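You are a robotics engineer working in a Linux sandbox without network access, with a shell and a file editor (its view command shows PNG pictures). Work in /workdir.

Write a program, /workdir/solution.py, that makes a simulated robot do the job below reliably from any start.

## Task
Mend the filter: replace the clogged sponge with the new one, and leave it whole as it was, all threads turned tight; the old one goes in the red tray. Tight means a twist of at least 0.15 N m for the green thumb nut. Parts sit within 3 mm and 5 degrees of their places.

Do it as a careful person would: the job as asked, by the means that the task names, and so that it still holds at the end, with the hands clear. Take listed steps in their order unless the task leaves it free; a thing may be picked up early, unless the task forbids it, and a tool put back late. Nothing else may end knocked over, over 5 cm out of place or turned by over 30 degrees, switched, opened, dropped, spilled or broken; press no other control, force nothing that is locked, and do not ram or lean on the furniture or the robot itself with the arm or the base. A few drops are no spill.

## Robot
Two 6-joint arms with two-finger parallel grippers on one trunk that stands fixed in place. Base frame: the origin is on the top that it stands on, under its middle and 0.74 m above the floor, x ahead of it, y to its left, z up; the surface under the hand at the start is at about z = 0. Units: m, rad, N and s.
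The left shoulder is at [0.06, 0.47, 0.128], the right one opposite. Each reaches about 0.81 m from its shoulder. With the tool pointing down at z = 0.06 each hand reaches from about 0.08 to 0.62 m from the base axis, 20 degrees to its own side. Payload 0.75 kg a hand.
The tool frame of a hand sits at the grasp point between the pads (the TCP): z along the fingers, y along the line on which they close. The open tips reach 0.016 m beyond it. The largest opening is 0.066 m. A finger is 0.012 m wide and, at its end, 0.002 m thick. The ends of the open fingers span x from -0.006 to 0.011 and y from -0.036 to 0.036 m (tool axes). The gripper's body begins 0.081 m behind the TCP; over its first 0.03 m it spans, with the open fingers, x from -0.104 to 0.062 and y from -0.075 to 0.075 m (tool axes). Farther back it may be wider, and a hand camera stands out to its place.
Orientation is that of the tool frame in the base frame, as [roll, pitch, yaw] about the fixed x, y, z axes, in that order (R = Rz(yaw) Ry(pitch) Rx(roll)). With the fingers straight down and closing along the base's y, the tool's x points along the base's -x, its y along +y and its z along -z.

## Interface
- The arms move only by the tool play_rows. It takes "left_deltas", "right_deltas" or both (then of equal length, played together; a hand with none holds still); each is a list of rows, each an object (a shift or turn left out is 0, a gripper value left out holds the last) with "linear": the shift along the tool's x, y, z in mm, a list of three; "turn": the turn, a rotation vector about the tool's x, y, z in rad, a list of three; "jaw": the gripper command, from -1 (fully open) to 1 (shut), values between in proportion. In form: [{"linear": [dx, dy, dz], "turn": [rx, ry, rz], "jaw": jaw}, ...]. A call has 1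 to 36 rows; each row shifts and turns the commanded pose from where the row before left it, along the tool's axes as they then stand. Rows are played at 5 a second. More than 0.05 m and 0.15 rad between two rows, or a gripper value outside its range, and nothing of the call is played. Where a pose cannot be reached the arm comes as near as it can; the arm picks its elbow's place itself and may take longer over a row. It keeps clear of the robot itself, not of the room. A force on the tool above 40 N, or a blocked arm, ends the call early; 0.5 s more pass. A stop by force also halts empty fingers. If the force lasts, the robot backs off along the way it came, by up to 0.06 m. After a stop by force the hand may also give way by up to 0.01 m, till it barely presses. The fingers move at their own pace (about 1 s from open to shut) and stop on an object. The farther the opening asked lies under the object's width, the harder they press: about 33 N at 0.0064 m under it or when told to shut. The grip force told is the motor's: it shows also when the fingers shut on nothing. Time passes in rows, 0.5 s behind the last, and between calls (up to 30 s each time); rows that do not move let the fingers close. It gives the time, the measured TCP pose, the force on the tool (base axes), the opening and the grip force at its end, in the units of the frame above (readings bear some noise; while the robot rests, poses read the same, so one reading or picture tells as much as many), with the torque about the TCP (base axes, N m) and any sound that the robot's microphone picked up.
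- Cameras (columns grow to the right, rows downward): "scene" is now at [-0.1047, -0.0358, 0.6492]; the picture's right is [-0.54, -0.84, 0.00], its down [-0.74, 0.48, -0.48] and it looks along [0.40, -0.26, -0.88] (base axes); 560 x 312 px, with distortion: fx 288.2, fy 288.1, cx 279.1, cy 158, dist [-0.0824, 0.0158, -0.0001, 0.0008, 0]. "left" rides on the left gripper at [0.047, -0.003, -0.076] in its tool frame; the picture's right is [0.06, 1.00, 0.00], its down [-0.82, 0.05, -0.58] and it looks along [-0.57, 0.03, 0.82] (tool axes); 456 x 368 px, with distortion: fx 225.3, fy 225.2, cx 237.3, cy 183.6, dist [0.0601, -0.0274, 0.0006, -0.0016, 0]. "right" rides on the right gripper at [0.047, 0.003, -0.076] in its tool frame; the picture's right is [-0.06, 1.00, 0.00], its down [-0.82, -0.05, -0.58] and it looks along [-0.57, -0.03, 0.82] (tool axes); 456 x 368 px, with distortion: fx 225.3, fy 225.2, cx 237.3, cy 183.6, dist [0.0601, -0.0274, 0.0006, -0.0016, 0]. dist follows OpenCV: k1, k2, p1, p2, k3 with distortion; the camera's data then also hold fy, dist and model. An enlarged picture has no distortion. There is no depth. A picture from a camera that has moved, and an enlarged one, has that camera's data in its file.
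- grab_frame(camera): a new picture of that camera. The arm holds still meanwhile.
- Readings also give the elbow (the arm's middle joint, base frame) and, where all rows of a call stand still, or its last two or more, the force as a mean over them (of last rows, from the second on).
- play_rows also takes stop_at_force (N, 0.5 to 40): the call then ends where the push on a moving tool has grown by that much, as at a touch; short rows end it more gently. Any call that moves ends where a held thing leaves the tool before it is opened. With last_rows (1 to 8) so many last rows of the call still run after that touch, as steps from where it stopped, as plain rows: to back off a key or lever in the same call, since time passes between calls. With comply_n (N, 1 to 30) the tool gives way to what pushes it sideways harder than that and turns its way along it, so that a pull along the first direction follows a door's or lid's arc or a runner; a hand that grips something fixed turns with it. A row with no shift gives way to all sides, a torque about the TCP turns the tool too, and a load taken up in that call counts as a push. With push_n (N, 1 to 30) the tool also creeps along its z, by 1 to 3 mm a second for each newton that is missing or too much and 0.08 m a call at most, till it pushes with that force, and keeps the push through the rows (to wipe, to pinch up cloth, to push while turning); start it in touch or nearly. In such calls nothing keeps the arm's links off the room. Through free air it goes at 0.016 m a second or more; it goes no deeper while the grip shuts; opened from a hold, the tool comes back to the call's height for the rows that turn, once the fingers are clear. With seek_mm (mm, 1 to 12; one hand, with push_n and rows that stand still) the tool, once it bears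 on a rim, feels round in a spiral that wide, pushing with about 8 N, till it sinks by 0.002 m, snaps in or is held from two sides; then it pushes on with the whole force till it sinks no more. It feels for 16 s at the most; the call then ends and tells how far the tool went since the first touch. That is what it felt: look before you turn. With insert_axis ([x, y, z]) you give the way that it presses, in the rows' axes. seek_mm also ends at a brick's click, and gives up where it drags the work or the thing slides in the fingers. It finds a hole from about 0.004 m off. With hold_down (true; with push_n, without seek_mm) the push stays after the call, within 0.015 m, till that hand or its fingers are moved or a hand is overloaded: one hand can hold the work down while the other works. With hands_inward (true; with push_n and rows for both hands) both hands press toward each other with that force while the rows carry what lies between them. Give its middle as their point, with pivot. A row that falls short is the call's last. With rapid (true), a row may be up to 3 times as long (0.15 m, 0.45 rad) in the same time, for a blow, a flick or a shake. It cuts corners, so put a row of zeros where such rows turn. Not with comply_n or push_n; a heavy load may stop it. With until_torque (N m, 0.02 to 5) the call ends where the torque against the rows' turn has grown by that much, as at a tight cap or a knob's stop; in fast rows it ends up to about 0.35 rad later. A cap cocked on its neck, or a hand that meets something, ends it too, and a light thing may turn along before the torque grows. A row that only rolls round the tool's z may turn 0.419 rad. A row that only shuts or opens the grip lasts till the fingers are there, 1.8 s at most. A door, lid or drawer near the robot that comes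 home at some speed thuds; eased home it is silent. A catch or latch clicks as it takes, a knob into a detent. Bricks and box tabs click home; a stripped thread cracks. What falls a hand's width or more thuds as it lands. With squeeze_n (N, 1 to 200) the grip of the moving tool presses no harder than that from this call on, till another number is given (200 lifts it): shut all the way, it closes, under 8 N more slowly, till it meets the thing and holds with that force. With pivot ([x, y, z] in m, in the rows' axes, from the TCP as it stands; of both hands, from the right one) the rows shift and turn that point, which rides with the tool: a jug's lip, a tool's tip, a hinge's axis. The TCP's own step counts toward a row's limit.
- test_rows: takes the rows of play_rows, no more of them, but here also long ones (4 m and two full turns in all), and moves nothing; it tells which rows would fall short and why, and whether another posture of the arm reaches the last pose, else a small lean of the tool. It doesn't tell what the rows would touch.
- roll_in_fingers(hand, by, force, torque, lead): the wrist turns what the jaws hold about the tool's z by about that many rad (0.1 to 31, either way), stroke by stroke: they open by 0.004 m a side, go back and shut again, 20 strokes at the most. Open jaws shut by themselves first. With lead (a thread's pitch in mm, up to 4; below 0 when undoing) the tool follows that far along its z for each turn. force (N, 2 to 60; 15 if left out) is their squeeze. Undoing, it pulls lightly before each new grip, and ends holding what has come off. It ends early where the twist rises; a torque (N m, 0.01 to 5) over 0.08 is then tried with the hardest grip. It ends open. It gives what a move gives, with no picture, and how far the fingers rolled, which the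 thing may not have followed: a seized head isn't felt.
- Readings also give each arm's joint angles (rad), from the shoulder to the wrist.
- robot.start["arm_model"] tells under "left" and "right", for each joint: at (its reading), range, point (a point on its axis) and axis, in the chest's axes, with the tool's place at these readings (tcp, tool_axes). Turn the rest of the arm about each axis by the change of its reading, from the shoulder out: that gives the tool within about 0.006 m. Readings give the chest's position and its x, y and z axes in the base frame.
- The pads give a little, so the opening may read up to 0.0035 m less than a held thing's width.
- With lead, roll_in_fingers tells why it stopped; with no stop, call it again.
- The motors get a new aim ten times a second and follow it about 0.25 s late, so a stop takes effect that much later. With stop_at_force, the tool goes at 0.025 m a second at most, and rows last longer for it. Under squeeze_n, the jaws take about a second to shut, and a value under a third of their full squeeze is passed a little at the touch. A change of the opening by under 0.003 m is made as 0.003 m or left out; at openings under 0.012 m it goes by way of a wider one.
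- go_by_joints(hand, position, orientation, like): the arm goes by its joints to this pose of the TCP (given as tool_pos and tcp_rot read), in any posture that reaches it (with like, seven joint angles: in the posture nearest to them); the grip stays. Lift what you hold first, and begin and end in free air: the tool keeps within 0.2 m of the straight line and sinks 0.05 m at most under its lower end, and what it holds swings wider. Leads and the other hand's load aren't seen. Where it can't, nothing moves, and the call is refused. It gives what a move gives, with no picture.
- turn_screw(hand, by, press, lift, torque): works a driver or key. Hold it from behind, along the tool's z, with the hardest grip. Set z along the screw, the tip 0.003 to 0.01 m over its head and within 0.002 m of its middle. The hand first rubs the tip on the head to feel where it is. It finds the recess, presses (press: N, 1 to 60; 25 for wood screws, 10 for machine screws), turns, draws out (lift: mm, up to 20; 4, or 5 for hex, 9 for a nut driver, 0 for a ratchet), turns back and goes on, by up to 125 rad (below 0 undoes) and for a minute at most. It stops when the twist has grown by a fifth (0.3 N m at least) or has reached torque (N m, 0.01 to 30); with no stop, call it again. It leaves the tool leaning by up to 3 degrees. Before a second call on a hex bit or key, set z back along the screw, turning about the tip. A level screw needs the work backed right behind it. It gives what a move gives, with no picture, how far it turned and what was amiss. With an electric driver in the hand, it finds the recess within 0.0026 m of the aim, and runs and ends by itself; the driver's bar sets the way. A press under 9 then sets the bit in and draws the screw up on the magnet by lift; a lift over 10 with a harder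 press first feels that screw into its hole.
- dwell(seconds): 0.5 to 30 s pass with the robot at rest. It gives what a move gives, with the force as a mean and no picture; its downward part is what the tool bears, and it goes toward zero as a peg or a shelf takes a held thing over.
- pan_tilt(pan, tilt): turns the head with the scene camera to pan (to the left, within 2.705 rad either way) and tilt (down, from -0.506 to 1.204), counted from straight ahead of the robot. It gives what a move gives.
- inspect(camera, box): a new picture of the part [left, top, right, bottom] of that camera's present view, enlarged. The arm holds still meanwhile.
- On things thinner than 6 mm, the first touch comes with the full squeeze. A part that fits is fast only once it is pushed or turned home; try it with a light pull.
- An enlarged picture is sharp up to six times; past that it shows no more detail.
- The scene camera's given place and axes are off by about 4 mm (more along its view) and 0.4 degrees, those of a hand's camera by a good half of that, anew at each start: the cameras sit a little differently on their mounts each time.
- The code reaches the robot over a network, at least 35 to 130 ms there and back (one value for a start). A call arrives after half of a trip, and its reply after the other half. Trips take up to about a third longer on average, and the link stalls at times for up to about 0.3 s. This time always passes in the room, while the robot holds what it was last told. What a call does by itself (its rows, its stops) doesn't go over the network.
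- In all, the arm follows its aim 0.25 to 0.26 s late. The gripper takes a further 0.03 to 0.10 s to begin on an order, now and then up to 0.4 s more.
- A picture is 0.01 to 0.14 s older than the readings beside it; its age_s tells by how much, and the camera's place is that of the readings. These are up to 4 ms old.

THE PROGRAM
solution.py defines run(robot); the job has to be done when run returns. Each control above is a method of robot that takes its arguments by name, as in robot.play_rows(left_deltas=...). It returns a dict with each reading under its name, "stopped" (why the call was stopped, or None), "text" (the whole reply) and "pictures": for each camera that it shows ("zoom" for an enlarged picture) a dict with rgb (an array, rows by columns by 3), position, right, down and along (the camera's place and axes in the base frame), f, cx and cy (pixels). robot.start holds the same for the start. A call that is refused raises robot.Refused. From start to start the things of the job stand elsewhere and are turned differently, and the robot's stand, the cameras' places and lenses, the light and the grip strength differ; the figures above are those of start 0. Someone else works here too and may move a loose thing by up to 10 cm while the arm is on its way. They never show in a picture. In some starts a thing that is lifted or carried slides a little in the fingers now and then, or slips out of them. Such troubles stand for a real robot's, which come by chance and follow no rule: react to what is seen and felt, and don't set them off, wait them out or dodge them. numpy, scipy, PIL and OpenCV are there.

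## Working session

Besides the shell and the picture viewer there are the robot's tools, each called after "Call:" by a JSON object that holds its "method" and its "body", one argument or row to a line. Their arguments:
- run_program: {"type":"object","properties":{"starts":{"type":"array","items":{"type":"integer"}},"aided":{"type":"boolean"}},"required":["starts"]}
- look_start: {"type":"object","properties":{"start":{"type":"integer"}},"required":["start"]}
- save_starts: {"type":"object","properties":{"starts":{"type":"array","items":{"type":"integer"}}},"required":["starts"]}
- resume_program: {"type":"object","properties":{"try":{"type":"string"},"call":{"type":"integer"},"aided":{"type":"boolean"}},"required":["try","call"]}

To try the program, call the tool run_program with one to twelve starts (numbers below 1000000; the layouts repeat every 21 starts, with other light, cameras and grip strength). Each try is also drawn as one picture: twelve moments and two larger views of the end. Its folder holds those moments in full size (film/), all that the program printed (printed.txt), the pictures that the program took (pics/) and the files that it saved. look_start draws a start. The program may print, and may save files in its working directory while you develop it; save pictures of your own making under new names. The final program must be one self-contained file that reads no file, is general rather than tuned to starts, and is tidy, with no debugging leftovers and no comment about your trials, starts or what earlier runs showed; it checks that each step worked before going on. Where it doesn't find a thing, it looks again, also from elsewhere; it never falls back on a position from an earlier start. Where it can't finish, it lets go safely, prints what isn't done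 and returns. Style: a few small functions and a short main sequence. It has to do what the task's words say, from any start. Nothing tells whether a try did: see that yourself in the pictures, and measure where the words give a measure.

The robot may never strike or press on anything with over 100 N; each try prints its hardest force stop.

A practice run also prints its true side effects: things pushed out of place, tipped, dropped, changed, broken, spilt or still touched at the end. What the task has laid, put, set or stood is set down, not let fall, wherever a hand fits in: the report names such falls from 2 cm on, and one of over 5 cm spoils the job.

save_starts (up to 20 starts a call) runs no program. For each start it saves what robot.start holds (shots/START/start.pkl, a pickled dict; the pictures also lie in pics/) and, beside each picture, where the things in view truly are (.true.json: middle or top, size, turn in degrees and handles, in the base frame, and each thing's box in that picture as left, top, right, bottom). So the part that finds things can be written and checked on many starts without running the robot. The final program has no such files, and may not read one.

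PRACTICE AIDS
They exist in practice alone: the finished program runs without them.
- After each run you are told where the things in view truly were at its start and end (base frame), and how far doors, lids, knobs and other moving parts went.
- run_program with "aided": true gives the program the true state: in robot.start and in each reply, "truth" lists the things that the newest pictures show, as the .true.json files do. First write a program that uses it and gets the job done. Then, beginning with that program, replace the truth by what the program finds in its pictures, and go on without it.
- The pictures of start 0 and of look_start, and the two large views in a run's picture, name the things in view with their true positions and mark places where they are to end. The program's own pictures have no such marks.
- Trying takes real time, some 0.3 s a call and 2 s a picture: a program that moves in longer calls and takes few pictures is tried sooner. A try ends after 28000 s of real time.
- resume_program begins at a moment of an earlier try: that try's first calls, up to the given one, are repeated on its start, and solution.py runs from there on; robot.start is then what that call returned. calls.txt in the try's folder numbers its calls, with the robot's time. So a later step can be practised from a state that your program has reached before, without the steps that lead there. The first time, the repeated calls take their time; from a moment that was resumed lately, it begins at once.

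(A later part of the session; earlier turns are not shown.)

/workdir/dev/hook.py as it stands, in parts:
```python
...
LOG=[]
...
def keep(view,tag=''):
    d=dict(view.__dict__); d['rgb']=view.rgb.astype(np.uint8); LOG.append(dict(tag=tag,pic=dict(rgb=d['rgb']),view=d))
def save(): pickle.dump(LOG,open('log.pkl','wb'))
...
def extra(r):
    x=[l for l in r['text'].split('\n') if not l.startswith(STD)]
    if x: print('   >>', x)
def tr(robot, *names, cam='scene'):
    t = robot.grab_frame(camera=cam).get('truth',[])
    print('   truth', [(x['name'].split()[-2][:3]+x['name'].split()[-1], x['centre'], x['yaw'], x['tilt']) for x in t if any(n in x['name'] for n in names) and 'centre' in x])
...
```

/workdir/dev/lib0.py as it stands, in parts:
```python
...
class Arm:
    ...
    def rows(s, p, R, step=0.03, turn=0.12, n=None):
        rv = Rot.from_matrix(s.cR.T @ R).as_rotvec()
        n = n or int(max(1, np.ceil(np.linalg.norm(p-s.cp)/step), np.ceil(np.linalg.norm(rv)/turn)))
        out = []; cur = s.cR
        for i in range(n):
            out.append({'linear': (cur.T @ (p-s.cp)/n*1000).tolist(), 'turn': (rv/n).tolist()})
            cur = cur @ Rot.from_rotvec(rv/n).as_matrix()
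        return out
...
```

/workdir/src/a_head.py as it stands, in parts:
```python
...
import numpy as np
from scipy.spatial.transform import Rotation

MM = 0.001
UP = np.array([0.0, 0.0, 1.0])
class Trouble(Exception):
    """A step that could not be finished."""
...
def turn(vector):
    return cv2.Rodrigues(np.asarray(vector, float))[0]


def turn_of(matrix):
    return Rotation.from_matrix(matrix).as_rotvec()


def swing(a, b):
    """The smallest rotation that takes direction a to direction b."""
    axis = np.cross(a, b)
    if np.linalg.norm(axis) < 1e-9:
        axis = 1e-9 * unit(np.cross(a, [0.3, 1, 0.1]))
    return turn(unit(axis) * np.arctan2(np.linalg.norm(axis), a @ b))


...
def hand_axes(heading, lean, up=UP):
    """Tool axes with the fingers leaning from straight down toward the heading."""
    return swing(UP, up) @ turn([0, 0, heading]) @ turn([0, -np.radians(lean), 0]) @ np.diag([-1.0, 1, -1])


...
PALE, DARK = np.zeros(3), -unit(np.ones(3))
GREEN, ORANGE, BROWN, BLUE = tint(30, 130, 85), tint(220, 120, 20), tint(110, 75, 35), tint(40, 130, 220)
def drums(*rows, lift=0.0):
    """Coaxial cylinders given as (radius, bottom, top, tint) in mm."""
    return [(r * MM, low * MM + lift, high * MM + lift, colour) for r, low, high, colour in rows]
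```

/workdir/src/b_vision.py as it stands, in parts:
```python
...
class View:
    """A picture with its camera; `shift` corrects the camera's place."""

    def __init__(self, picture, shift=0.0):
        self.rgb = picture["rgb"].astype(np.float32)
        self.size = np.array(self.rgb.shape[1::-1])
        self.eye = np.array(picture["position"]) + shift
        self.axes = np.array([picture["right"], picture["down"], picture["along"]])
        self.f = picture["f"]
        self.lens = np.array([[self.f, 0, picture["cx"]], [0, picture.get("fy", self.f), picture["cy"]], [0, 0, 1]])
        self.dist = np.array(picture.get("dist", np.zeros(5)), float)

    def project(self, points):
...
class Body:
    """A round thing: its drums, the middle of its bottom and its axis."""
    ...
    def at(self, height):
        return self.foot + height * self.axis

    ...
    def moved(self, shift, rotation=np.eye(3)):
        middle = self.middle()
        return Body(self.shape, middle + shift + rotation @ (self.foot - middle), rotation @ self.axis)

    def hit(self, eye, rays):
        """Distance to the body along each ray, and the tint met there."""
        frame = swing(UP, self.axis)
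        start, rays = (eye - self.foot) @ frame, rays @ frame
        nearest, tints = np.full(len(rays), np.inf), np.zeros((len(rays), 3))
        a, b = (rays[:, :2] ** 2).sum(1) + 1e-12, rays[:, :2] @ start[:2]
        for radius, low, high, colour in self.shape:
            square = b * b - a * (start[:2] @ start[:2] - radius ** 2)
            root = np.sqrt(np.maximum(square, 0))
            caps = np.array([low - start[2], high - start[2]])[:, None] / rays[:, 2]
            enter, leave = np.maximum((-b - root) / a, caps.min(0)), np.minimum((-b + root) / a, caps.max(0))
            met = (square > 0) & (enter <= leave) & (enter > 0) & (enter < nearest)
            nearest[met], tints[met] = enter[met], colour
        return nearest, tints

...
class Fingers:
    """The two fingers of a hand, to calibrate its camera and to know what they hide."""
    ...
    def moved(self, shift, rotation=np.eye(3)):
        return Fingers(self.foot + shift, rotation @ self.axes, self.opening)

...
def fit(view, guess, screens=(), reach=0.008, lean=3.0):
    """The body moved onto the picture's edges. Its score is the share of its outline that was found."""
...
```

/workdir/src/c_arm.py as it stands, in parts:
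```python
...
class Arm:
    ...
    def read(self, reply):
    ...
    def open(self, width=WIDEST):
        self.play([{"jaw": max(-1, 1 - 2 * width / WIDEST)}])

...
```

```bash
cd /workdir; cat src/c_arm.py; cat dev/mk.sh dev/hook.py dev/e0.py dev/e1.py dev/mont.py
```

```text
# ---------------------------------------------------------------- an arm

JOINTS = [0, 1, 3, 4, 5, 6]
WIDEST = 0.066


class Arm:
    """Moves one arm in spite of its joints' friction, and looks through its camera."""

    def __init__(self, robot, side):
        self.robot, self.side = robot, side
        model, chest = robot.start["arm_model"][side], np.array(robot.start["chest position"])
        self.zero, self.limits = np.array(model["at"])[JOINTS], np.array(model["range"])[JOINTS]
        self.hinges, self.pivots = unit(np.array(model["axis"])[JOINTS]), np.array(model["point"])[JOINTS] + chest
        self.tool = np.array(model["tcp"]) + chest, Rotation.from_matrix(np.array(model["tool_axes"]).T).as_matrix()
        self.shoulder = self.pivots[1]
        self.q = self.zero
        self.read(robot.start)
        self.aim = self.chain(self.q - self.friction(self.q)[1])[:2]
        self.camera = View(robot.start["pictures"][side])
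        self.mount = (self.camera.eye - self.pos) @ self.axes, self.camera.axes @ self.axes
        self.mount_error = np.zeros(3)

    def chain(self, q):
        """The tool's place and axes, and each joint's place and axis."""
        rotation, shift, pivots, hinges = np.eye(3), np.zeros(3), [], []
        for pivot, hinge, amount in zip(self.pivots, self.hinges, q - self.zero):
            pivots.append(rotation @ pivot + shift)
            hinges.append(rotation @ hinge)
            rotation = rotation @ turn(hinge * amount)
            shift = pivots[-1] - rotation @ pivot
        return rotation @ self.tool[0] + shift, rotation @ self.tool[1], np.array(pivots), np.array(hinges)

    def joints_for(self, pos, axes, near):
        """Joint angles for a tool pose, or None where it is out of reach."""
        q = near.copy()
        for _ in range(30):
            got_pos, got_axes, pivots, hinges = self.chain(q)
            miss = np.r_[pos - got_pos, cv2.Rodrigues(axes @ got_axes.T)[0].ravel()]
            if np.abs(miss).max() < 3e-5:
                return q
            slopes = np.vstack([np.cross(hinges, got_pos - pivots).T, hinges.T])
            step = np.linalg.solve(slopes.T @ slopes + 1e-6 * np.eye(6), slopes.T @ miss)
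            q += step * min(1, 0.5 / np.abs(step).max())
        return None

    def friction(self, q):
        """How far each joint trails its command while it moves, and how far gravity pulls it."""
        out = np.linalg.norm((self.chain(q)[2][4] - self.shoulder)[:2])
        return np.array([3.3, 4 + 33 * out, 7.3, 3.5, 4.8, 3.3]) * MM, np.array([0, 62 * out, -30 * out, 0, 20 * out, 0]) * MM

    def read(self, reply):
        name = self.side + "_"
        self.pos = np.array(reply[name + "tool_pos"])
        self.axes = Rotation.from_euler("xyz", reply[name + "tcp_rot"]).as_matrix()
        self.opening, self.force = reply[name + "gripper_width"], np.array(reply[name + "ft_force"])
        rough = np.array(reply[name + "joint angles"])[JOINTS]
        exact = self.joints_for(self.pos, self.axes, rough)
        self.q = rough if exact is None else exact
        return reply

    def play(self, rows, **options):
        return self.read(self.robot.play_rows(**{self.side + "_deltas": rows}, **options))

    def follow(self, poses, **options):
        """Command these poses, one a row. Tells whether all were played."""
        for first in range(0, len(poses), 36):
            rows, aims = [], [self.aim]
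            for pos, axes in poses[first:first + 36]:
                last_pos, last_axes = aims[-1]
                rows.append({"linear": ((pos - last_pos) @ last_axes / MM).tolist(), "turn": turn_of(last_axes.T @ axes).tolist()})
                aims.append((pos, axes))
            self.reply = self.play(rows, **options)
            self.aim = aims[-1]
            if self.reply["stopped"]:
                self.aim = self.chain(self.q - self.friction(self.q)[1])[:2]
                return False
        return True

    def line(self, start, end, step):
        """Joint angles along the straight way between two poses; None if some are out of reach."""
        (pos, axes, q), (end_pos, end_axes) = start, end
        rotation = turn_of(axes.T @ end_axes)
        count = int(max(1, np.ceil(np.linalg.norm(end_pos - pos) / step), np.ceil(np.linalg.norm(rotation) / 0.09)))
        path = [q]
        for share in np.arange(1, count + 1) / count:
            path.append(self.joints_for(pos + share * (end_pos - pos), axes @ turn(share * rotation), path[-1]))
            if path[-1] is None:
                return None
        return path

    def travel(self, path, relax=True, **options):
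        """Go along joint angles, each joint's command leading it by its friction."""
        commands, ways = [], np.zeros(6)
        for before, q in zip(path, path[1:]):
            ways = np.where(np.abs(q - before) > MM / len(path), np.sign(q - before), ways)
            trail, pull = self.friction(q)
            commands.append(q - pull + ways * trail)
        commands += [commands[-1], commands[-1] - ways * trail] if relax else []
        done = self.follow([self.chain(q)[:2] for q in commands], **options)
        if done:
            pos, axes = self.chain(path[-1])[:2]
            self.aim = self.aim[0] + 0.6 * np.clip(self.pos - pos, -0.01, 0.01), turn(0.6 * turn_of(self.axes @ axes.T)) @ self.aim[1]
        return done

    def move(self, pos, axes=None, step=0.025, **options):
        axes = self.axes if axes is None else axes
        path = self.line((self.pos, self.axes, self.q), (pos, axes), step)
        if path is None:
            raise Trouble(f"the {self.side} hand cannot reach {pos.round(3)}")
        return self.travel(path, **options)

    def settle(self, pos, axes, within=0.8 * MM, point=np.zeros(3), tries=6):
        """Move until the tool's point is where it would be at this pose."""
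        for _ in range(tries):
            self.move(pos, axes, step=0.008)
            miss = np.linalg.norm(self.pos + self.axes @ point - pos - axes @ point)
            if miss < within:
                break
        return miss

    def grip(self, squeeze):
        self.play([{"jaw": 1}], squeeze_n=squeeze)
        return self.opening

    def open(self, width=WIDEST):
        self.play([{"jaw": max(-1, 1 - 2 * width / WIDEST)}])

    def fingers(self):
        return Fingers(self.pos, self.axes, self.opening)

    def look(self, *bodies, margin=0.012):
        """A picture from the hand, enlarged on the bodies if any are given."""
        if not bodies:
            return View(self.robot.grab_frame(camera=self.side)["pictures"][self.side], self.axes @ self.mount_error)
        self.camera.eye, self.camera.axes = self.pos + self.axes @ self.mount[0], self.mount[1] @ self.axes.T
        reply = self.robot.inspect(camera=self.side, box=frame_around(self.camera, bodies, margin))
        return View(reply["pictures"]["zoom"], self.axes @ self.mount_error)

    def calibrate(self):
        """Find how the camera truly sits from where the open fingers appear."""
        seen = fit(self.look(), self.fingers(), reach=0.008, lean=0.1)
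        if seen.score > 0.6:
            self.mount_error = self.mount_error + (self.pos - seen.foot) @ self.axes
        return seen.score > 0.6


def frame_around(view, bodies, margin):
    """The box of the picture that holds the bodies."""
    a = np.linspace(0, 2 * np.pi, 16, endpoint=False)
    points = np.vstack([body.at(z) + (radius + margin) * np.column_stack([np.cos(a), np.sin(a), 0 * a]) @ swing(UP, body.axis).T
                        for body in bodies for radius, low, high, _ in body.shape for z in (low - margin, high + margin)])
    pixels = view.project(points)
    low = np.clip(pixels.min(0), 0, view.size - 50)
    return [*low.tolist(), *np.clip(pixels.max(0), low + 50, view.size).tolist()]

#!/bin/bash
cd /workdir; cat src/a_head.py src/b_vision.py src/c_arm.py dev/hook.py "$@" > solution.py

# ======== dev hook
import pickle
np.set_printoptions(precision=4, suppress=True, linewidth=200)
LOG=[]
_fit=fit
def overlay(view, body, screens):
    im=view.rgb.astype(np.uint8).copy()
    P,N,D=visible_outline(view,body,screens)
    for u in view.project(P) if len(P) else []: cv2.circle(im,tuple((u*16).astype(int)),9,(255,0,255),-1,cv2.LINE_AA,4)
    return im
def fit(view, guess, screens=(), **kw):
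    b=_fit(view,guess,screens,**kw)
    v=View.__new__(View); v.__dict__.update(view.__dict__); v.rgb=view.rgb.astype(np.uint8)
    LOG.append(dict(tag=f'{b.score:.2f}',pic=dict(rgb=overlay(view,b,screens)),view=v.__dict__,guess=(type(guess).__name__,guess.__dict__),body=b.__dict__,screens=[(type(s).__name__,s.__dict__) for s in screens],kw=kw))
    print(f'  fit#{len(LOG)-1} score {b.score:.2f} moved {np.round((b.middle()-guess.middle())*1000,1)} lean {np.round(np.degrees(b.axis[:2]),1)} foot {b.foot}')
    return b
def keep(view,tag=''):
    d=dict(view.__dict__); d['rgb']=view.rgb.astype(np.uint8); LOG.append(dict(tag=tag,pic=dict(rgb=d['rgb']),view=d))
def save(): pickle.dump(LOG,open('log.pkl','wb'))
STD = ('clock','left_','right_','chest','head pan','right joints','left joints')
def extra(r):
    x=[l for l in r['text'].split('\n') if not l.startswith(STD)]
    if x: print('   >>', x)
def tr(robot, *names, cam='scene'):
    t = robot.grab_frame(camera=cam).get('truth',[])
    print('   truth', [(x['name'].split()[-2][:3]+x['name'].split()[-1], x['centre'], x['yaw'], x['tilt']) for x in t if any(n in x['name'] for n in names) and 'centre' in x])
def thing(r, name): return next(t for t in r['truth'] if t['name'] == name)
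_play=Arm.play
def _play2(self, rows, **o):
    r=_play(self, rows, **o); extra(r); return r
Arm.play=_play2
BASE=drums((53,0,8,DARK),(28,20,46,GREEN))
SP=drums((28,46,81,BROWN)); WH=drums((28,81,107,PALE)); OR=drums((28,107,133,ORANGE)); CO=drums((29,133,143,DARK))
NUT=drums((17,143,157,GREEN)); PIPE=drums((11,161,173,PALE),(9,177,211,PALE),(6,211,211.1,DARK)); ROD=drums((7.5,46,170,GREEN))
def grasp_pose(body,h,heading,lean,pad):
    R=hand_axes(heading,lean,body.axis); return body.at(h)-R@pad, R
def heading_to(arm,p): d=p-arm.shoulder; return np.arctan2(d[1],d[0])
def way(h): return np.array([np.cos(h),np.sin(h),0])
def ik(arm,p,R):
    m=1 if arm.side=='right' else -1
    w=p-0.2*R[:,2]-arm.shoulder; D=np.linalg.norm(w)
    if D>0.6: return None
    best=None
    for q4 in (0,1.2,-1.2,2.2,-2.2):
        q=arm.joints_for(p,R,np.array([m*np.arctan2(w[1],w[0]),0,1.5,q4,0.8,-q4]))
        if q is None: continue
        q[[3,5]]=(q[[3,5]]+np.pi)%(2*np.pi)-np.pi
        if q[4]>0 and (q>arm.limits[:,0]+.05).all() and (q<arm.limits[:,1]-.05).all(): return q
def jmove(arm,p,R):
    q=ik(arm,p,R); n=int(np.abs(q-arm.q).max()/0.05)+2
    return arm.travel(list(np.linspace(arm.q,q,n)))
BASE=drums((53,0,8,DARK),(28,20,46,GREEN))
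SP=drums((28,46,81,BROWN)); WH=drums((28,81,107,PALE)); OR=drums((28,107,133,ORANGE)); CO=drums((29,133,143,DARK))
NUT=drums((17,143,157,GREEN)); PIPE=drums((11,161,173,PALE),(9,177,211,PALE),(6,211,211.1,DARK)); ROD=drums((7.5,46,170,GREEN))
def grasp_pose(body,h,heading,lean,pad):
    R=hand_axes(heading,lean,body.axis); return body.at(h)-R@pad, R
def heading_to(arm,p): d=p-arm.shoulder; return np.arctan2(d[1],d[0])
def run(robot):
  try:
    a=Arm(robot,'right'); b=Arm(robot,'left')
    c=np.array(thing(robot.start,'filter stand')['centre']); c[2]=0
    full=BASE+SP+WH+OR+CO+NUT+PIPE
    ha,hb=heading_to(a,c),heading_to(b,c); ua=np.array([np.cos(ha),np.sin(ha),0]); ub=np.array([np.cos(hb),np.sin(hb),0])
    PAD=np.array([.0025,0,.010])
    b.move(c-0.14*ub+[0,0,0.25],hand_axes(hb,30)); print(b.calibrate(),b.mount_error)
    b.move(c-0.08*ub+[0,0,0.07],hand_axes(hb,65))
    S=Body(full,c); S=fit(b.look(S,margin=.02),S,[b.fingers()],reach=.02,lean=5)
    p,R=grasp_pose(S,0.033,hb,65,np.array([.0025,0,.008]))
    print(b.settle(p-0.04*ub+[0,0,.005],R)); S=fit(b.look(S),S,[b.fingers()],reach=.005)
    p,R=grasp_pose(S,0.033,hb,65,np.array([.0025,0,.008]))
    print(b.settle(p,R)); keep(b.look(),'hold'); print(b.grip(30),b.force,(b.pos-p)*1000)
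    b.follow([(b.aim[0]-0.010*UP,b.aim[1])]*2); print(b.force,(b.pos-p)*1000); tr(robot,'stand')
    # pipe
    a.move(c+[0,0,0.26]-0.03*ua,hand_axes(ha,15)); print(a.calibrate(),a.mount_error)
    S=Body(full,c); S=fit(a.look(S,margin=.02),S,[a.fingers()],reach=.02,lean=5)
    p,R=grasp_pose(S,0.190,ha,15,PAD); print(a.settle(p,R)); S=fit(a.look(S),S,[a.fingers()],reach=.004)
    p,R=grasp_pose(S,0.190,ha,15,PAD); print(a.settle(p,R)); print(a.grip(33),(a.pos-p)*1000)
    a.move(a.pos+0.035*S.axis,step=0.003); tr(robot,'stand','pipe'); keep(a.look(),'pipe held')
    def park(s,h,lean):
        R=hand_axes(ha,lean,S.axis); s=np.array([*s,S.foot[2]+h])-R@PAD
        a.move(np.r_[s[:2],a.pos[2]]); a.move(s+[0,0,.015],relax=False); print(a.move(s-[0,0,.012],step=.004,stop_at_force=5,relax=False),(a.pos-s)*1000,a.force)
        a.open(min(WIDEST,a.opening+0.02)); a.move(a.pos+[0,0,0.06]); a.open(); keep(a.look(),'parked'); a.move(np.r_[a.pos[:2],0.24])
    park([0.03,-0.22],0.029,15)
    # nut
    a.move(c+[0,0,0.21],hand_axes(ha,0)); S=Body(BASE+SP+WH+OR+CO+NUT+ROD,S.foot,S.axis); S=fit(a.look(S),S,[a.fingers()],reach=.006)
    p,R=grasp_pose(S,0.1615,ha,0,np.zeros(3)); print(a.settle(p+0.02*S.axis,R)); S=fit(a.look(S),S,[a.fingers()],reach=.003)
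    p,R=grasp_pose(S,0.1615,ha,0,np.zeros(3)); print(a.settle(p,R)); keep(a.look(),'at nut')
    print(a.grip(25)); keep(a.look(),'nut grip')
    for k in range(4):
        r=a.read(robot.roll_in_fingers(hand='right',by=-6.3,force=25,lead=-2)); extra(r); print((a.pos-p)*1000,a.opening,r['clock'],a.q); tr(robot,'stand','nut'); keep(a.look(),'rolled')
        if a.opening<0.037: break
  finally: save()
import sys, glob, numpy as np
from PIL import Image, ImageDraw
def montage(ims, cols, out, labels=None, scale=1):
    ims=[Image.fromarray(i) if isinstance(i,np.ndarray) else i for i in ims]
    if scale!=1: ims=[i.resize((int(i.width*scale),int(i.height*scale)),Image.LANCZOS) for i in ims]
    W=max(i.width for i in ims); H=max(i.height for i in ims)
    rows=(len(ims)+cols-1)//cols
    M=Image.new('RGB',(W*cols,H*rows)); d=ImageDraw.Draw(M)
    for k,i in enumerate(ims):
        M.paste(i,(k%cols*W,k//cols*H))
        if labels: d.text((k%cols*W+3,k//cols*H+3),str(labels[k]),fill=(255,255,0),stroke_width=1,stroke_fill=(0,0,0))
    M.save(out)
if __name__=='__main__':
    import pickle
    run=sys.argv[1]; cols=int(sys.argv[2]) if len(sys.argv)>2 else 3
    L=pickle.load(open(glob.glob(f'/workdir/runs/{run}*/log.pkl')[0],'rb'))
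    idx=eval(sys.argv[3]) if len(sys.argv)>3 else range(len(L))
    sc=float(sys.argv[4]) if len(sys.argv)>4 else 1
    montage([L[i]['pic']['rgb'] for i in idx],cols,'/workdir/pics/m.png',[f"{i} {L[i]['tag']}" for i in idx],sc)
```

View /workdir/start0/pics/000_scene.png

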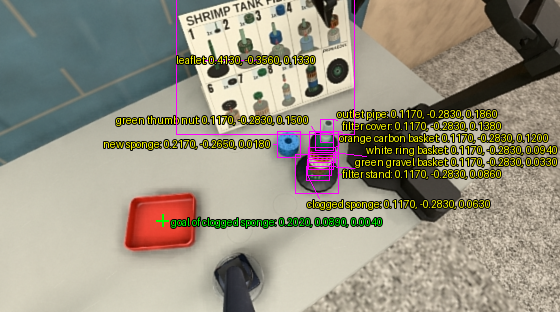

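```bash
cd /workdir; cat > dev/t7.py <<'EOF'
import pickle,numpy as np,json,glob
exec(open('src/a_head.py').read())
np.set_printoptions(precision=4,suppress=True,linewidth=200)
LINKS = np.array([[0, 0, 0], [0.06, 0, 0.3], [0, 0, 0], [0, 0, 0.3], [0, 0, 0], [0, 0, 0.2]])
def ik(sh,pos,axes):
    x,y,z=w=pos-0.2*axes[:,2]-sh; span,upper,fore=np.linalg.norm(w),np.linalg.norm(LINKS[1]),.3
    rise=np.arctan2(np.hypot(x,y),z); q0=np.arctan2(y,x)
    q1=rise-np.arccos((span**2+upper**2-fore**2)/(2*span*upper))-np.arctan2(.06,.3)
    q12=rise+np.arccos((span**2+fore**2-upper**2)/(2*span*fore))
    r=(turn([0,0,q0])@turn([0,q12,0])).T@axes
    return np.array([q0,q1,q12-q1,np.arctan2(r[1,2],r[0,2]),np.arccos(r[2,2]),np.arctan2(r[2,1],-r[2,0])])
for s in [0,3,7,9,15]:
    st=pickle.load(open(f'shots/{s}/start.pkl','rb'))
    for side in ('left','right'):
        m=st['arm_model'][side]; sh=np.array(m['point'][1])+st['chest position']
        q=ik(sh,np.array(st[side+'_tool_pos']),Rotation.from_euler('xyz',st[side+'_tcp_rot']).as_matrix())
        print(s,side,sh,q,np.abs(q)-np.abs(np.array(st[side+'_joint angles'])[[0,1,3,4,5,6]]))
    if s==0:
        for side in ('left','right'):
            m=st['arm_model'][side]; print(np.array(m['range']).T); P=np.array(m['point']); print(P, np.array(m['axis']), np.linalg.norm(np.diff(np.vstack([P,m['tcp']]),axis=0),axis=1))
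for s in range(20):
    T=json.load(open(glob.glob(f'shots/{s}/pics/*scene*.true.json')[0]))
    T=T if isinstance(T,list) else T.get('things',T)
    d={t['name']:t for t in T}
    f=lambda n: [round(x,2) for x in (d[n].get('centre') or d[n].get('top') or d[n].get('middle'))[:2]]+[round(d[n].get('yaw',0))] if n in d else None
    print(s,[f(n) for n in d if any(k in n for k in ('stand','new sp','goal','leaflet'))])
EOF
python dev/t7.py
```

```text
0 left [0.06   0.4699 0.1281] [-0.0007 -0.0385  1.3593  0.0037  1.8307  0.0019] [ 0.0007  0.0015  0.0013  0.0007 -0.0003 -0.0011]
0 right [ 0.06   -0.4701  0.1281] [ 0.2919 -0.4404  1.7287  0.0015  1.8602  0.2907] [ 0.0009  0.0004  0.0007 -0.0005 -0.0008  0.0007]
[[-3.0543 -1.8151  0.      0.0349 -3.0543 -1.8326 -3.0543]
 [ 3.0543  1.2217  0.      3.1067  3.0543  2.1991  3.0543]]
[[ 0.06    0.47   -0.048 ]
 [ 0.06    0.47    0.    ]
 [ 0.06    0.47    0.    ]
 [ 0.1084  0.47    0.302 ]
 [ 0.3022  0.4698  0.3515]
 [ 0.3991  0.4698  0.3762]
 [ 0.398   0.4702  0.2714]] [[ 0.      0.     -1.    ]
 [ 0.0006  1.      0.    ]
 [ 0.      0.      0.    ]
 [ 0.0006  1.      0.    ]
 [-0.969   0.0006 -0.2471]
 [-0.0003  1.      0.0035]
 [ 0.0105 -0.0035  0.9999]] [0.048  0.     0.3059 0.2    0.1    0.1048 0.095 ]
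[[-3.0543 -1.8151  0.      0.0349 -3.0543 -1.8326 -3.0543]
 [ 3.0543  1.2217  0.      3.1067  3.0543  2.1991  3.0543]]
[[ 0.06   -0.47   -0.048 ]
 [ 0.06   -0.47    0.    ]
 [ 0.06   -0.47    0.    ]
 [-0.0105 -0.4911  0.2969]
 [ 0.1735 -0.436   0.3526]
 [ 0.2655 -0.4085  0.3804]
 [ 0.2647 -0.4085  0.2757]] [[ 0.      0.      1.    ]
 [-0.2866  0.958   0.    ]
 [ 0.      0.      0.    ]
 [-0.2866  0.958   0.    ]
 [ 0.9202  0.2753  0.2783]
 [-0.2873  0.9578  0.0025]
 [-0.0077  0.0003 -1.    ]] [0.048  0.     0.3059 0.2    0.1    0.1047 0.095 ]
3 left [0.0601 0.4701 0.1281] [-0.8796  0.184   1.1371  0.0014  1.8331 -0.8788] [-0.0004 -0.001  -0.0009  0.0014  0.0001 -0.0012]
3 right [ 0.0601 -0.4699  0.1281] [ 1.0589  0.368   0.8666 -0.0009  1.9186  1.0582] [ 0.0009 -0.004   0.0046  0.0009 -0.0014  0.0002]
7 left [0.0601 0.47   0.1278] [ 0.0017 -0.3362  1.5844 -0.0017  1.9004  0.0028] [-0.0003  0.0012 -0.0006 -0.0003 -0.0006 -0.0002]
7 right [ 0.0601 -0.47    0.1278] [ 0.6428 -0.1449  1.4431 -0.0044  1.8504  0.642 ] [0.0008 0.0019 0.0001 0.0014 0.0024 0.001 ]
9 left [0.0601 0.47   0.128 ] [-1.0492  0.2789  1.0011  0.001   1.8732 -1.0473] [ 0.0002 -0.0021  0.0011  0.001   0.0002  0.0003]
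9 right [ 0.0601 -0.47    0.128 ] [ 1.0441  0.2323  0.9822 -0.      1.9371  1.0435] [ 0.0001 -0.0037  0.0032  0.      0.0001  0.0015]
15 left [0.0599 0.4701 0.1281] [-0.6277 -0.1697  1.2984  0.0018  2.0203 -0.6274] [-0.0003  0.0007 -0.0006 -0.0002  0.0013  0.0004]
15 right [ 0.0599 -0.4699  0.1281] [ 0.0009 -0.3367  1.5856 -0.0017  1.8997 -0.0052] [-0.0011  0.0017  0.0006 -0.0003 -0.0013  0.0022]
0 [[0.12, -0.28, -38], [0.22, -0.27, -81], [0.41, -0.36, -99]]
1 [[0.25, -0.09, -162], [0.12, -0.13, -115], [0.42, -0.46, -101]]
2 [[0.17, -0.04, -129], [0.01, -0.26, -104], [0.38, -0.41, -71]]
3 [[0.2, 0.03, -84], [0.13, -0.24, -82], [0.4, -0.31, -89]]
4 [[0.13, -0.05, -6], [0.19, -0.13, -57], [0.45, -0.35, -88]]
5 [[0.13, -0.01, -73], [0.04, -0.18, -112], [0.4, -0.32, -75]]
6 [[0.28, -0.02, -121], [0.21, -0.19, -116], [0.43, -0.41, -72]]
7 [[0.13, -0.07, -106], [0.04, -0.13, -116], [0.37, -0.36, -104]]
8 [[0.16, -0.17, -77], [0.21, -0.34, -83], [0.43, -0.39, -90]]
9 [[0.28, -0.0, -101], [0.12, -0.19, -106], [0.39, -0.32, -90]]
10 [[0.07, -0.27, -40], [0.09, -0.28, -77], [0.42, -0.34, -90]]
11 [[0.17, -0.15, -150], [0.09, -0.11, -118], [0.4, -0.41, -79]]
12 [[0.07, -0.15, -5], [0.16, -0.21, -55], [0.41, -0.36, -99]]
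13 [[0.18, -0.07, -146], [0.04, -0.29, -110], [0.48, -0.37, -75]]
14 [[0.06, -0.24, -24], [0.15, -0.24, -82], [0.36, -0.42, -73]]
15 [[0.12, 0.09, -92], [0.17, -0.22, -84], [0.44, -0.3, -86]]
16 [[0.13, -0.18, -157], [0.01, -0.16, -115], [0.44, -0.38, -92]]
17 [[0.22, -0.07, -134], [0.2, -0.25, -90], [0.44, -0.36, -83]]
18 [[0.19, -0.17, -97], [0.14, -0.33, -71], [0.44, -0.42, -105]]
19 [[0.13, -0.08, -83], [0.13, -0.33, -73], [0.41, -0.42, -89]]
```

```bash
cd /workdir; python - <<'EOF'
import re
s=open('src/b_vision.py').read()
s=s.replace('''    """A picture with its camera; `shift` corrects the camera's place."""

    def __init__(self, picture, shift=0.0):''','''    """A picture with its camera, whose given place is corrected by a rotation and a shift."""

    def __init__(self, picture, rotation=np.eye(3), shift=0.0):''')
s=s.replace('''        self.eye = np.array(picture["position"]) + shift
        self.axes = np.array([picture["right"], picture["down"], picture["along"]])''','''        self.eye = rotation @ picture["position"] + shift
        self.axes = np.array([picture["right"], picture["down"], picture["along"]]) @ rotation.T''')
s=s.replace('''    def hit(self, eye, rays):''','''    def skin(self, margin=0.0):
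        """Points all over the body's flanks."""
        points = [(radius * np.cos(a), radius * np.sin(a), z) for radius, low, high in np.array([row[:3] for row in self.shape]) + [margin, -margin, margin]
                  for z in np.linspace(low, high, int(2 + (high - low) * 60)) for a in np.linspace(0, 2 * np.pi, int(6 + radius * 400))]
        return np.array(points) @ swing(UP, self.axis).T + self.foot

    def hit(self, eye, rays):''')
s+='''

def frame_around(view, points):
    """The box of the picture that holds the points."""
    pixels = view.project(points)
    low = np.clip(pixels.min(0), 0, view.size - 50)
    return [*low.tolist(), *np.clip(pixels.max(0), low + 50, view.size).tolist()]
'''
open('src/b_vision.py','w').write(s)
s=open('src/a_head.py').read()
s=s.replace("from scipy.spatial.transform","from scipy.spatial.distance import cdist\nfrom scipy.spatial.transform")
open('src/a_head.py','w').write(s)
EOF
cp src/c_arm.py dev/c_arm_old.py
cat > src/c_arm.py <<'EOF'


# ---------------------------------------------------------------- an arm

WIDEST = 0.066
HINGES = np.eye(3)[[2, 1, 1, 2, 1, 2]]
LINKS = np.array([[0, 0, 0], [0.06, 0, 0.3], [0, 0, 0], [0, 0, 0.3], [0, 0, 0], [0, 0, 0.2]])
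LOWEST, HIGHEST = np.array([[-2.6, -1.6, 0.25, -2.8, 0.3, -2.8], [2.6, 1.15, 2.9, 2.8, 2.12, 2.8]])
# Balls (x, y, z, radius in mm) that cover the gripper with its camera, and one finger from its inner face outward.
HAND = np.array([(42, 0, -88, 22), (40, 0, -115, 24), (0, 0, -104, 24), (0, 32, -104, 24), (0, -32, -104, 24), (0, 56, -102, 21),
                 (0, -56, -102, 21), (-42, 0, -115, 24), (-82, 0, -104, 25), (0, 0, -145, 42)])
FINGER = np.array([(2, 4, 10, 6), (2, 11, -3, 10), (2, 18, -21, 14), (0, 25, -45, 17), (0, 25, -70, 19)])


class Arm:
    """One arm. It moves in spite of its joints' friction and learns by sight how far their readings are off."""

    def __init__(self, robot, side):
        self.robot, self.side = robot, side
        self.shoulder = np.add(robot.start["arm_model"][side]["point"][1], robot.start["chest position"])
        self.offsets, self.anchor = np.zeros(6), np.zeros(2)
        self.doubt = np.diag(np.r_[np.radians([0.8, 0.8, 0.8, 2, 2, 2]), 1, 1] ** 2)
        self.read(robot.start)
        self.aim = self.resting_aim()
        self.home, self.load = self.q, None
        self.first_picture, self.first_pose = robot.start["pictures"][side], self.told
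        self.mount_error = np.zeros(3)

    def chain(self, q):
        """The tool's place and axes, and each joint's place and axis."""
        pos, axes, pivots, hinges = self.shoulder, np.eye(3), [], []
        for amount, hinge, link in zip(q, HINGES, LINKS):
            pivots.append(pos)
            hinges.append(axes @ hinge)
            axes = axes @ turn(hinge * amount)
            pos = pos + axes @ link
        return pos, axes, np.array(pivots), np.array(hinges)

    def joints_for(self, pos, axes):
        """Joint angles for a tool pose, with the elbow up and the wrist bent down."""
        wrist = pos - axes @ LINKS[5] - self.shoulder
        span, upper, fore = np.linalg.norm([wrist, LINKS[1], LINKS[3]], axis=1)
        heading, dip = np.arctan2(wrist[1], wrist[0]), np.arccos(wrist[2] / span)
        above, below = [np.arccos(np.clip((span ** 2 + a * a - b * b) / (2 * span * a), -1, 1)) for a, b in ((upper, fore), (fore, upper))]
        rest = turn([0, -dip - below, 0]) @ turn([0, 0, -heading]) @ axes
        crank = np.arctan2(LINKS[1, 0], LINKS[1, 2])
        return np.array([heading, dip - above - crank, above + below + crank,
                         np.arctan2(rest[1, 2], rest[0, 2]), np.arccos(np.clip(rest[2, 2], -1, 1)), np.arctan2(rest[2, 1], -rest[2, 0])])

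    def reaches(self, q):
        return bool(((q > LOWEST) & (q < HIGHEST)).all() and q[2] > 0.5)

    def balls(self, q, opening=None):
        """Centres and radii of balls that cover the arm and what it carries."""
        pos, axes, pivots, _ = self.chain(q)
        finger = FINGER * MM + [0, (opening or self.opening) / 2, 0, 0]
        local = np.vstack([HAND * MM, finger, finger * [1, -1, 1, 1]])
        if self.load:
            local = np.vstack([local] + [np.r_[point, 0] for point in self.load.skin()[::3]])
        links = np.vstack([np.linspace(pivots[1], pivots[2], 6)[2:-1], np.linspace(pivots[2], pivots[4], 8)])
        return np.vstack([local[:, :3] @ axes.T + pos, links]), np.r_[local[:, 3], np.full(len(links), 0.045)]

    def friction(self, q):
        """How far each joint trails its command while it moves, and how far gravity pulls it."""
        out = np.linalg.norm((self.chain(q)[2][4] - self.shoulder)[:2])
        return np.array([3.3, 4 + 33 * out, 7.3, 3.5, 4.8, 3.3]) * MM, np.array([0, 62 * out, -30 * out, 0, 20 * out, 0]) * MM

    def resting_aim(self):
        return self.chain(self.q - self.offsets - self.friction(self.q)[1])[:2]

    def read(self, reply):
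        name, self.reply = self.side + "_", reply
        self.told = np.array(reply[name + "tool_pos"]), Rotation.from_euler("xyz", reply[name + "tcp_rot"]).as_matrix()
        self.opening, self.force = reply[name + "gripper_width"], np.array(reply[name + "ft_force"])
        self.q = self.joints_for(*self.told) + self.offsets
        self.pos, self.axes = self.chain(self.q)[:2]
        return reply

    def play(self, rows, **options):
        return self.read(self.robot.play_rows(**{self.side + "_deltas": rows}, **options))

    def follow(self, poses, **options):
        """Command these poses, one a row. Tells whether all were played."""
        for first in range(0, len(poses), 36):
            rows, (last_pos, last_axes) = [], self.aim
            for pos, axes in poses[first:first + 36]:
                rows.append({"linear": ((pos - last_pos) @ last_axes / MM).tolist(), "turn": turn_of(last_axes.T @ axes).tolist()})
                last_pos, last_axes = pos, axes
            self.aim = last_pos, last_axes
            if self.play(rows, **options)["stopped"]:
                self.aim = self.resting_aim()
                return False
        return True

    def travel(self, path, relax=True, **options):
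        """Go along joint angles, each joint's command leading it by its friction."""
        commands, ways = [], np.zeros(6)
        for before, q in zip(path, path[1:]):
            ways = np.where(np.abs(q - before) > MM / len(path), np.sign(q - before), ways)
            trail, pull = self.friction(q)
            commands.append(q - self.offsets - pull + ways * trail)
        commands += [commands[-1], commands[-1] - ways * trail] if relax else []
        done = self.follow([self.chain(q)[:2] for q in commands], **options)
        if done:
            pos, axes = self.chain(path[-1] - self.offsets)[:2]
            self.aim = self.aim[0] + 0.6 * np.clip(self.told[0] - pos, -0.01, 0.01), turn(0.6 * turn_of(self.told[1] @ axes.T)) @ self.aim[1]
        return done

    def move(self, pos, axes=None, step=0.015, **options):
        """Go straight to a pose nearby."""
        rotation = np.zeros(3) if axes is None else turn_of(self.axes.T @ axes)
        count = int(1 + max(np.linalg.norm(pos - self.pos) / step, np.linalg.norm(rotation) / 0.06))
        path = [self.joints_for(self.pos + share * (pos - self.pos), self.axes @ turn(share * rotation)) for share in np.linspace(0, 1, count + 1)]
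        return self.travel(path, **options)

    def settle(self, pos, axes, within=0.8 * MM, tries=6):
        for _ in range(tries):
            self.move(pos, axes, step=0.008)
            if np.linalg.norm(self.pos - pos) < within:
                break

    def grip(self, squeeze):
        self.play([{"jaw": 1}], squeeze_n=squeeze)
        return self.opening

    def open(self, width=WIDEST):
        self.play([{"jaw": max(-1, 1 - 2 * width / WIDEST)}])

    def fingers(self):
        return Fingers(self.pos, self.axes, self.opening)

    def view(self, picture, taken_at):
        """A picture that was taken at a pose as it was read, with the camera where it truly is now."""
        rotation = self.axes @ taken_at[1].T
        return View(picture, rotation, self.pos - rotation @ taken_at[0] + self.axes @ self.mount_error)

    def look(self, *bodies, margin=0.012):
        """A picture from the hand, enlarged on the bodies if any are given."""
        if not bodies:
            return self.view(self.robot.grab_frame(camera=self.side)["pictures"][self.side], self.told)
        box = frame_around(self.view(self.first_picture, self.first_pose), np.vstack([body.skin(margin) for body in bodies]))
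        return self.view(self.robot.inspect(camera=self.side, box=box)["pictures"]["zoom"], self.told)

    def calibrate(self):
        """Find how the camera truly sits from where the open fingers appear."""
        seen = fit(self.look(), self.fingers(), reach=0.008, lean=0.1)
        if seen.score > 0.6:
            self.mount_error = self.mount_error + (self.pos - seen.foot) @ self.axes
        return seen.score > 0.6

    def learn(self, stand, may_have_moved=MM):
        """Correct the joint offsets from a sight of the stand, which is upright on the table. Gives the stand as then placed."""
        pos, axes, pivots, hinges = self.chain(self.q)
        middle, height = stand.middle(), (stand.middle() - stand.foot) @ stand.axis
        slopes = np.block([[np.cross(hinges, middle - pivots).T, -np.eye(3, 2)], [np.cross(hinges, stand.axis).T[:2], np.zeros((2, 2))]])
        miss = np.r_[np.r_[self.anchor, height] - middle, -stand.axis[:2]]
        self.doubt += np.diag([0.001] * 6 + [may_have_moved] * 2) ** 2
        gain = self.doubt @ slopes.T @ np.linalg.inv(slopes @ self.doubt @ slopes.T + np.diag([MM] * 3 + [0.008] * 2) ** 2)
        self.doubt -= gain @ slopes @ self.doubt
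        self.offsets, self.anchor = np.split(np.r_[self.offsets, self.anchor] + gain @ miss, [6])
        self.read(self.reply)
        rotation = self.axes @ axes.T
        return stand.moved(self.pos + rotation @ (middle - pos) - middle, rotation)
EOF
cat > src/d_plan.py <<'EOF'


# ---------------------------------------------------------------- planning

PAD = np.array([2.5, 0, 10]) * MM  # the middle of the fingertips, in the tool's axes


def room(arm, q, obstacles, opening=None):
    """How far each of the arm's balls keeps from the obstacles (centres, radii) and from the table."""
    centres, radii = arm.balls(q, opening)
    return np.minimum((cdist(centres, obstacles[0]) - obstacles[1]).min(1), centres[:, 2] + 0.01) - radii


def pinch_pose(point, heading, lean, up=UP):
    """The tool's place and axes with the fingertips at the point."""
    axes = hand_axes(heading, lean, up)
    return point - axes @ PAD, axes


def best_heading(arm, points, lean, obstacles, opening=WIDEST):
    """The heading with which the fingertips reach all the points best, and its merit; below zero it will not do."""
    best = -1.0, 0.0
    for heading in np.radians(np.arange(0, 360, 10)):
        joints = [arm.joints_for(*pinch_pose(point, heading, lean)) for point in points]
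        if all(map(arm.reaches, joints)) and np.ptp(joints, axis=0).max() < 1.2:
            clear = min(room(arm, q, obstacles, opening).min() for q in joints)
            strain = max(abs(q[3]) + 0.5 * abs(q[5]) + 3 * max(0, 0.7 - q[4]) + 3 * max(0, 0.8 - q[2]) for q in joints)
            best = max(best, (min(clear - 0.004, 0.03) / (1 + 0.3 * strain), heading))
    return best


def between(arm, corners):
    """Joint angles from corner to corner, in steps that fit a row."""
    path = [corners[0]]
    for a, b in zip(corners, corners[1:]):
        poses = [arm.chain(q)[:2] for q in np.linspace(a, b, 7)]
        longest = max(max(np.linalg.norm(p - r) / 0.022, np.linalg.norm(turn_of(s.T @ t)) / 0.08) for (p, s), (r, t) in zip(poses, poses[1:]))
        path += list(np.linspace(a, b, int(6 * longest) + 2)[1:])
    return path


def detours(arm, goal):
    """Ways to a goal to try in turn: straight, over the top, then by chance corners."""
    yield [arm.q, goal]
    ends = [arm.chain(q)[:2] for q in (arm.q, goal)]
    for height in np.arange(0.1, 0.42, 0.04):
        yield [arm.q] + [arm.joints_for(np.r_[pos[:2], max(pos[2], height)], axes) for pos, axes in ends] + [goal]
    dice = np.random.default_rng(0)
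    for spread in np.linspace(0.1, 0.6, 300):
        yield [arm.q] + [q + dice.normal([0, -spread / 2, 0, 0, 0, 0], spread * np.array([1, 1, 1, 0.3, 0.5, 0.3])) for q in (arm.q, goal)] + [goal]


def go(arm, goal, obstacles):
    """Take the arm to these joint angles by a way that keeps clear of the obstacles."""
    at_ends = np.minimum(room(arm, arm.q, obstacles), room(arm, goal, obstacles))
    for margin in (0.035, 0.015):
        needed = np.minimum(margin, 0.8 * at_ends - 2 * MM)
        for corners in detours(arm, goal):
            if all(map(arm.reaches, corners[1:-1])):
                path = between(arm, corners)
                if all((room(arm, q, obstacles) > needed).all() for q in path):
                    if not arm.travel(path):
                        raise Trouble(f"the {arm.side} arm was stopped on its way: {arm.reply['stopped']}")
                    return
    raise Trouble(f"the {arm.side} arm has no free way")
EOF
sed -i 's#src/c_arm.py dev/hook.py#src/c_arm.py src/d_plan.py dev/hook.py#' dev/mk.sh
python - <<'EOF'
s=open('/workdir/dev/hook.py').read()
s=s.replace("'right joints','left joints')","'right joints','left joints','hardest press','stops so far')")
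open('/workdir/dev/hook.py','w').write(s)
EOF
cat runs/011_start1/printed.txt | tail -5 | cut -c1-400; python - <<'EOF'
import json,glob
T=json.load(open(glob.glob('/workdir/shots/1/pics/*scene*.true.json')[0])); print(T)
EOF
```

```text
l 35 45 0.16 [-0.1 -0.5  0.9] [-0.7  0.2  0.8] 0.74 [-3.5  5.  -4.6] [-0.6 -1.2]
l 35 45 0.1 [ 0.8 -0.2 -1.9] [-0.9 -0.3 -1. ] 0.74 [-4.8  3.4 -2.4] [-0.4 -0.9]
l 35 65 0.08 [0.2 0.4 0.2] [-0.1 -0.4 -0.1] 0.72 [-5.1  2.4  4.1] [-1.   1.3]
l 35 45 0.22 [-0.3  1.1  0.4] [-0.   0.2 -0.1] 0.80 [-2.2  6.3 -6.2] [-0.8 -1.6]
skip 0 10
{'time_s': 0.0, 'things': [{'name': 'filter stand', 'centre': [0.251, -0.09, 0.086], 'size': [0.108, 0.108, 0.172], 'yaw': -162.0, 'tilt': 0, 'foot_top_z': [0.0, 0.172], 'box': [292, 162, 336, 200]}, {'name': 'green gravel basket', 'centre': [0.251, -0.09, 0.033], 'size': [0.056, 0.056, 0.026], 'yaw': -162.0, 'tilt': 0, 'foot_top_z': [0.02, 0.046], 'box': [303, 174, 327, 187]}, {'name': 'new sponge', 'centre': [0.116, -0.13, 0.018], 'size': [0.056, 0.056, 0.035], 'yaw': -115.0, 'tilt': 0, 'foot_top_z': [0.0, 0.035], 'box': [322, 215, 350, 244]}, {'name': 'white ring basket', 'centre': [0.251, -0.09, 0.094], 'size': [0.056, 0.056, 0.026], 'yaw': -162.0, 'tilt': 0, 'foot_top_z': [0.081, 0.107], 'box': [305, 161, 331, 175]}, {'name': 'orange carbon basket', 'centre': [0.251, -0.09, 0.12], 'size': [0.056, 0.056, 0.026], 'yaw': -162.0, 'tilt': 0, 'foot_top_z': [0.107, 0.133], 'box': [306, 155, 331, 170]}, {'name': 'filter cover', 'centre': [0.251, -0.09, 0.138], 'size': [0.058, 0.058, 0.01], 'yaw': -162.0, 'tilt': 0, 'foot_top_z': [0.133, 0.143], 'box': [307, 138, 334, 163]}, {'name': 'green thumb nut', 'centre': [0.251, -0.09, 0.15], 'size': [0.036, 0.036, 0.014], 'yaw': -162.0, 'tilt': 0, 'foot_top_z': [0.143, 0.157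], 'box': [312, 140, 330, 156]}, {'name': 'outlet pipe', 'centre': [0.251, -0.09, 0.186], 'size': [0.022, 0.022, 0.05], 'yaw': -162.0, 'tilt': 0, 'foot_top_z': [0.161, 0.211], 'box': [316, 126, 329, 149]}, {'name': 'clogged sponge', 'centre': [0.251, -0.09, 0.063], 'size': [0.056, 0.056, 0.035], 'yaw': -162.0, 'tilt': 0, 'foot_top_z': [0.046, 0.081], 'box': [304, 166, 329, 182]}, {'name': 'tower scrap', 'top': [0.137, 0.149, 0.004], 'size': [0.144, 0.114], 'yaw': -110.0}, {'name': 'leaflet', 'centre': [0.422, -0.455, 0.133], 'size': [0.42, 0.193, 0.265], 'yaw': -101.0, 'tilt': 0, 'foot_top_z': [0.0, 0.265], 'box': [360, 32, 569, 167]}]}
```

```bash
cd /workdir; cat > dev/x0.py <<'EOF'
BASE=drums((53,0,8,DARK),(28,20,46,GREEN))
SP=drums((28,46,81,BROWN)); WH=drums((28,81,107,PALE)); OR=drums((28,107,133,ORANGE)); CO=drums((29,133,143,DARK))
NUT=drums((17,143,157,GREEN)); PIPE=drums((11,161,173,PALE),(9,177,211,PALE),(6,211,211.1,DARK)); ROD=drums((7.5,46,170,GREEN))
FULL=BASE+SP+WH+OR+CO+NUT+PIPE
def truth(robot):
    return {t['name']:t for t in robot.grab_frame(camera='scene')['truth']}
def boxpts(c,size,yaw):
    g=np.stack(np.meshgrid(*[np.linspace(-s/2,s/2,int(s/0.025)+2) for s in size]),-1).reshape(-1,3)
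    return g@turn([0,0,np.radians(yaw)]).T+c
class World:
    def __init__(s,robot):
        s.robot=robot; T={t['name']:t for t in robot.start['truth']}; s.T=T
        s.a=Arm(robot,'right'); s.b=Arm(robot,'left')
        s.fixed=[boxpts(T['leaflet']['centre'],T['leaflet']['size'],T['leaflet']['yaw']),Body(drums((30,0,700,PALE),(60,0,20,PALE)),[0,0,0]).skin()]
        s.fixed+=[Body(drums((100,0,30,PALE),(70,0,160,PALE)),np.r_[x.shoulder[:2],0]).skin() for x in (s.a,s.b)]
        t=T['tower scrap']; s.fixed+=[boxpts(np.r_[t['top'][:2],.015],[.16,.13,.03],t['yaw'])]
        s.things={'stack':Body(FULL,np.r_[T['filter stand']['centre'][:2],0]),'new':Body(drums((28,0,35,BLUE)),np.r_[T['new sponge']['centre'][:2],0])}
    def obs(s,arm,*without):
        P=np.vstack(s.fixed+[b.skin() for k,b in s.things.items() if k not in without]); o=s.b if arm is s.a else s.a
        c,r=o.balls(o.q); return np.vstack([P,c]),np.r_[np.zeros(len(P)),r]
    def goto(s,arm,point,lean,heading=None,without=()):
        if heading is None:
            m,heading=best_heading(arm,[point],lean,s.obs(arm,*without)); print('heading',np.degrees(heading),m)
        go(arm,arm.joints_for(*pinch_pose(point,heading,lean)),s.obs(arm)); return heading
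    def see(s,arm,reach=.006,moved=MM,lean=3):
        S=s.things['stack']; S=fit(arm.look(S,margin=reach+.005),S,[arm.fingers()],reach=reach,lean=lean)
        S=arm.learn(S,moved); print('   learnt',S.foot*1000,np.degrees(S.axis[:2]),np.degrees(arm.offsets).round(1)); s.things['stack']=S; return S
def way(h): return np.array([np.cos(h),np.sin(h),0])
def survey(w,arm,views):
    c=w.things['stack'].foot; d=c-arm.shoulder; h=np.arctan2(d[1],d[0])
    for k,(dh,lean,back,z) in enumerate(views):
        hh=h+np.radians(dh); p=c-back*way(hh)+z*UP; q=arm.joints_for(*pinch_pose(p,hh,lean)); cl=room(arm,q,w.obs(arm)).min()
        if not arm.reaches(q) or cl<.015: print('skip',dh,lean,q,cl); continue
        w.goto(arm,p,lean,hh)
        if not arm.mount_error.any(): print(arm.calibrate(),arm.mount_error)
        w.see(arm,.02 if k<2 else .01,moved=0,lean=5)
EOF
cat > dev/e3.py <<'EOF'
def run(robot):
  try:
    w=World(robot); a,b=w.a,w.b; print(w.T['filter stand']['centre'])
    pic=robot.inspect(camera='scene',box=w.T['leaflet'].get('box',[360,32,560,167]))['pictures']['zoom']; LOG.append(dict(tag='leaflet',pic=dict(rgb=pic['rgb'])))
    survey(w,a,[(0,15,.07,.24),(40,30,.10,.16),(-40,30,.10,.16),(0,15,.06,.14)])
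    go(a,a.home,w.obs(a))
    survey(w,b,[(0,20,.10,.22),(35,35,.10,.14),(-35,35,.10,.14)])
    S=w.things['stack']; hb=best_heading(b,[S.at(.031)],65,w.obs(b,'stack')); print(hb); hb=hb[1]
    w.goto(b,S.at(.04)-.065*way(hb),65,hb); S=w.see(b)
    b.settle(*pinch_pose(S.at(.033)-.03*way(hb),hb,65)); S=w.see(b,.004)
    p,R=pinch_pose(S.at(.031),hb,65); b.settle(p,R); print(b.grip(30),b.force,(b.pos-p)*1000)
    b.follow([(b.aim[0]-0.008*UP,b.aim[1])]*2); print(b.force,(b.pos-p)*1000); tr(robot,'stand')
    # pipe
    ha=best_heading(a,[S.at(.19),S.at(.24)],15,w.obs(a,'stack'))[1]; w.goto(a,S.at(.235),15,ha); S=w.see(a,moved=.003)
    a.open(.04); a.settle(*pinch_pose(S.at(.19),ha,15)); S=w.see(a,.003)
    p,R=pinch_pose(S.at(.19),ha,15); a.settle(p,R); print(a.grip(33),(a.pos-p)*1000)
    a.move(a.pos+0.04*UP,step=0.003); tr(robot,'stand','pipe'); keep(a.look(),'pipe held')
    S.shape=BASE+SP+WH+OR+CO+NUT+ROD
    spot=np.array([.03,-.24,0]); w.goto(a,spot+.07*UP,15); a.move(a.pos-.03*UP,relax=False); print(a.move(a.pos-.02*UP,step=.004,stop_at_force=5,relax=False),a.pos+a.axes@PAD,a.force)
    a.open(.04); a.move(a.pos+.06*UP); a.open(); w.things['pipe']=Body(drums((11,0,50,PALE)),spot)
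    # nut
    ha=w.goto(a,S.at(.2),0); S=w.see(a)
    R=hand_axes(ha,0); a.settle(S.at(.1615+.02),R); S=w.see(a,.003); p=S.at(.1615); a.settle(p,R); keep(a.look(),'at nut')
    print(a.grip(25)); keep(a.look(),'nut grip')
    for k in range(4):
        r=a.read(robot.roll_in_fingers(hand='right',by=-6.3,force=25,lead=-2)); extra(r); print((a.pos-p)*1000,a.opening,r['clock'],a.q); tr(robot,'stand','nut'); keep(a.look(),'rolled')
        if a.opening<0.037: break
  finally: save()
EOF
dev/mk.sh dev/x0.py dev/e3.py
```

```text
(no output)
```

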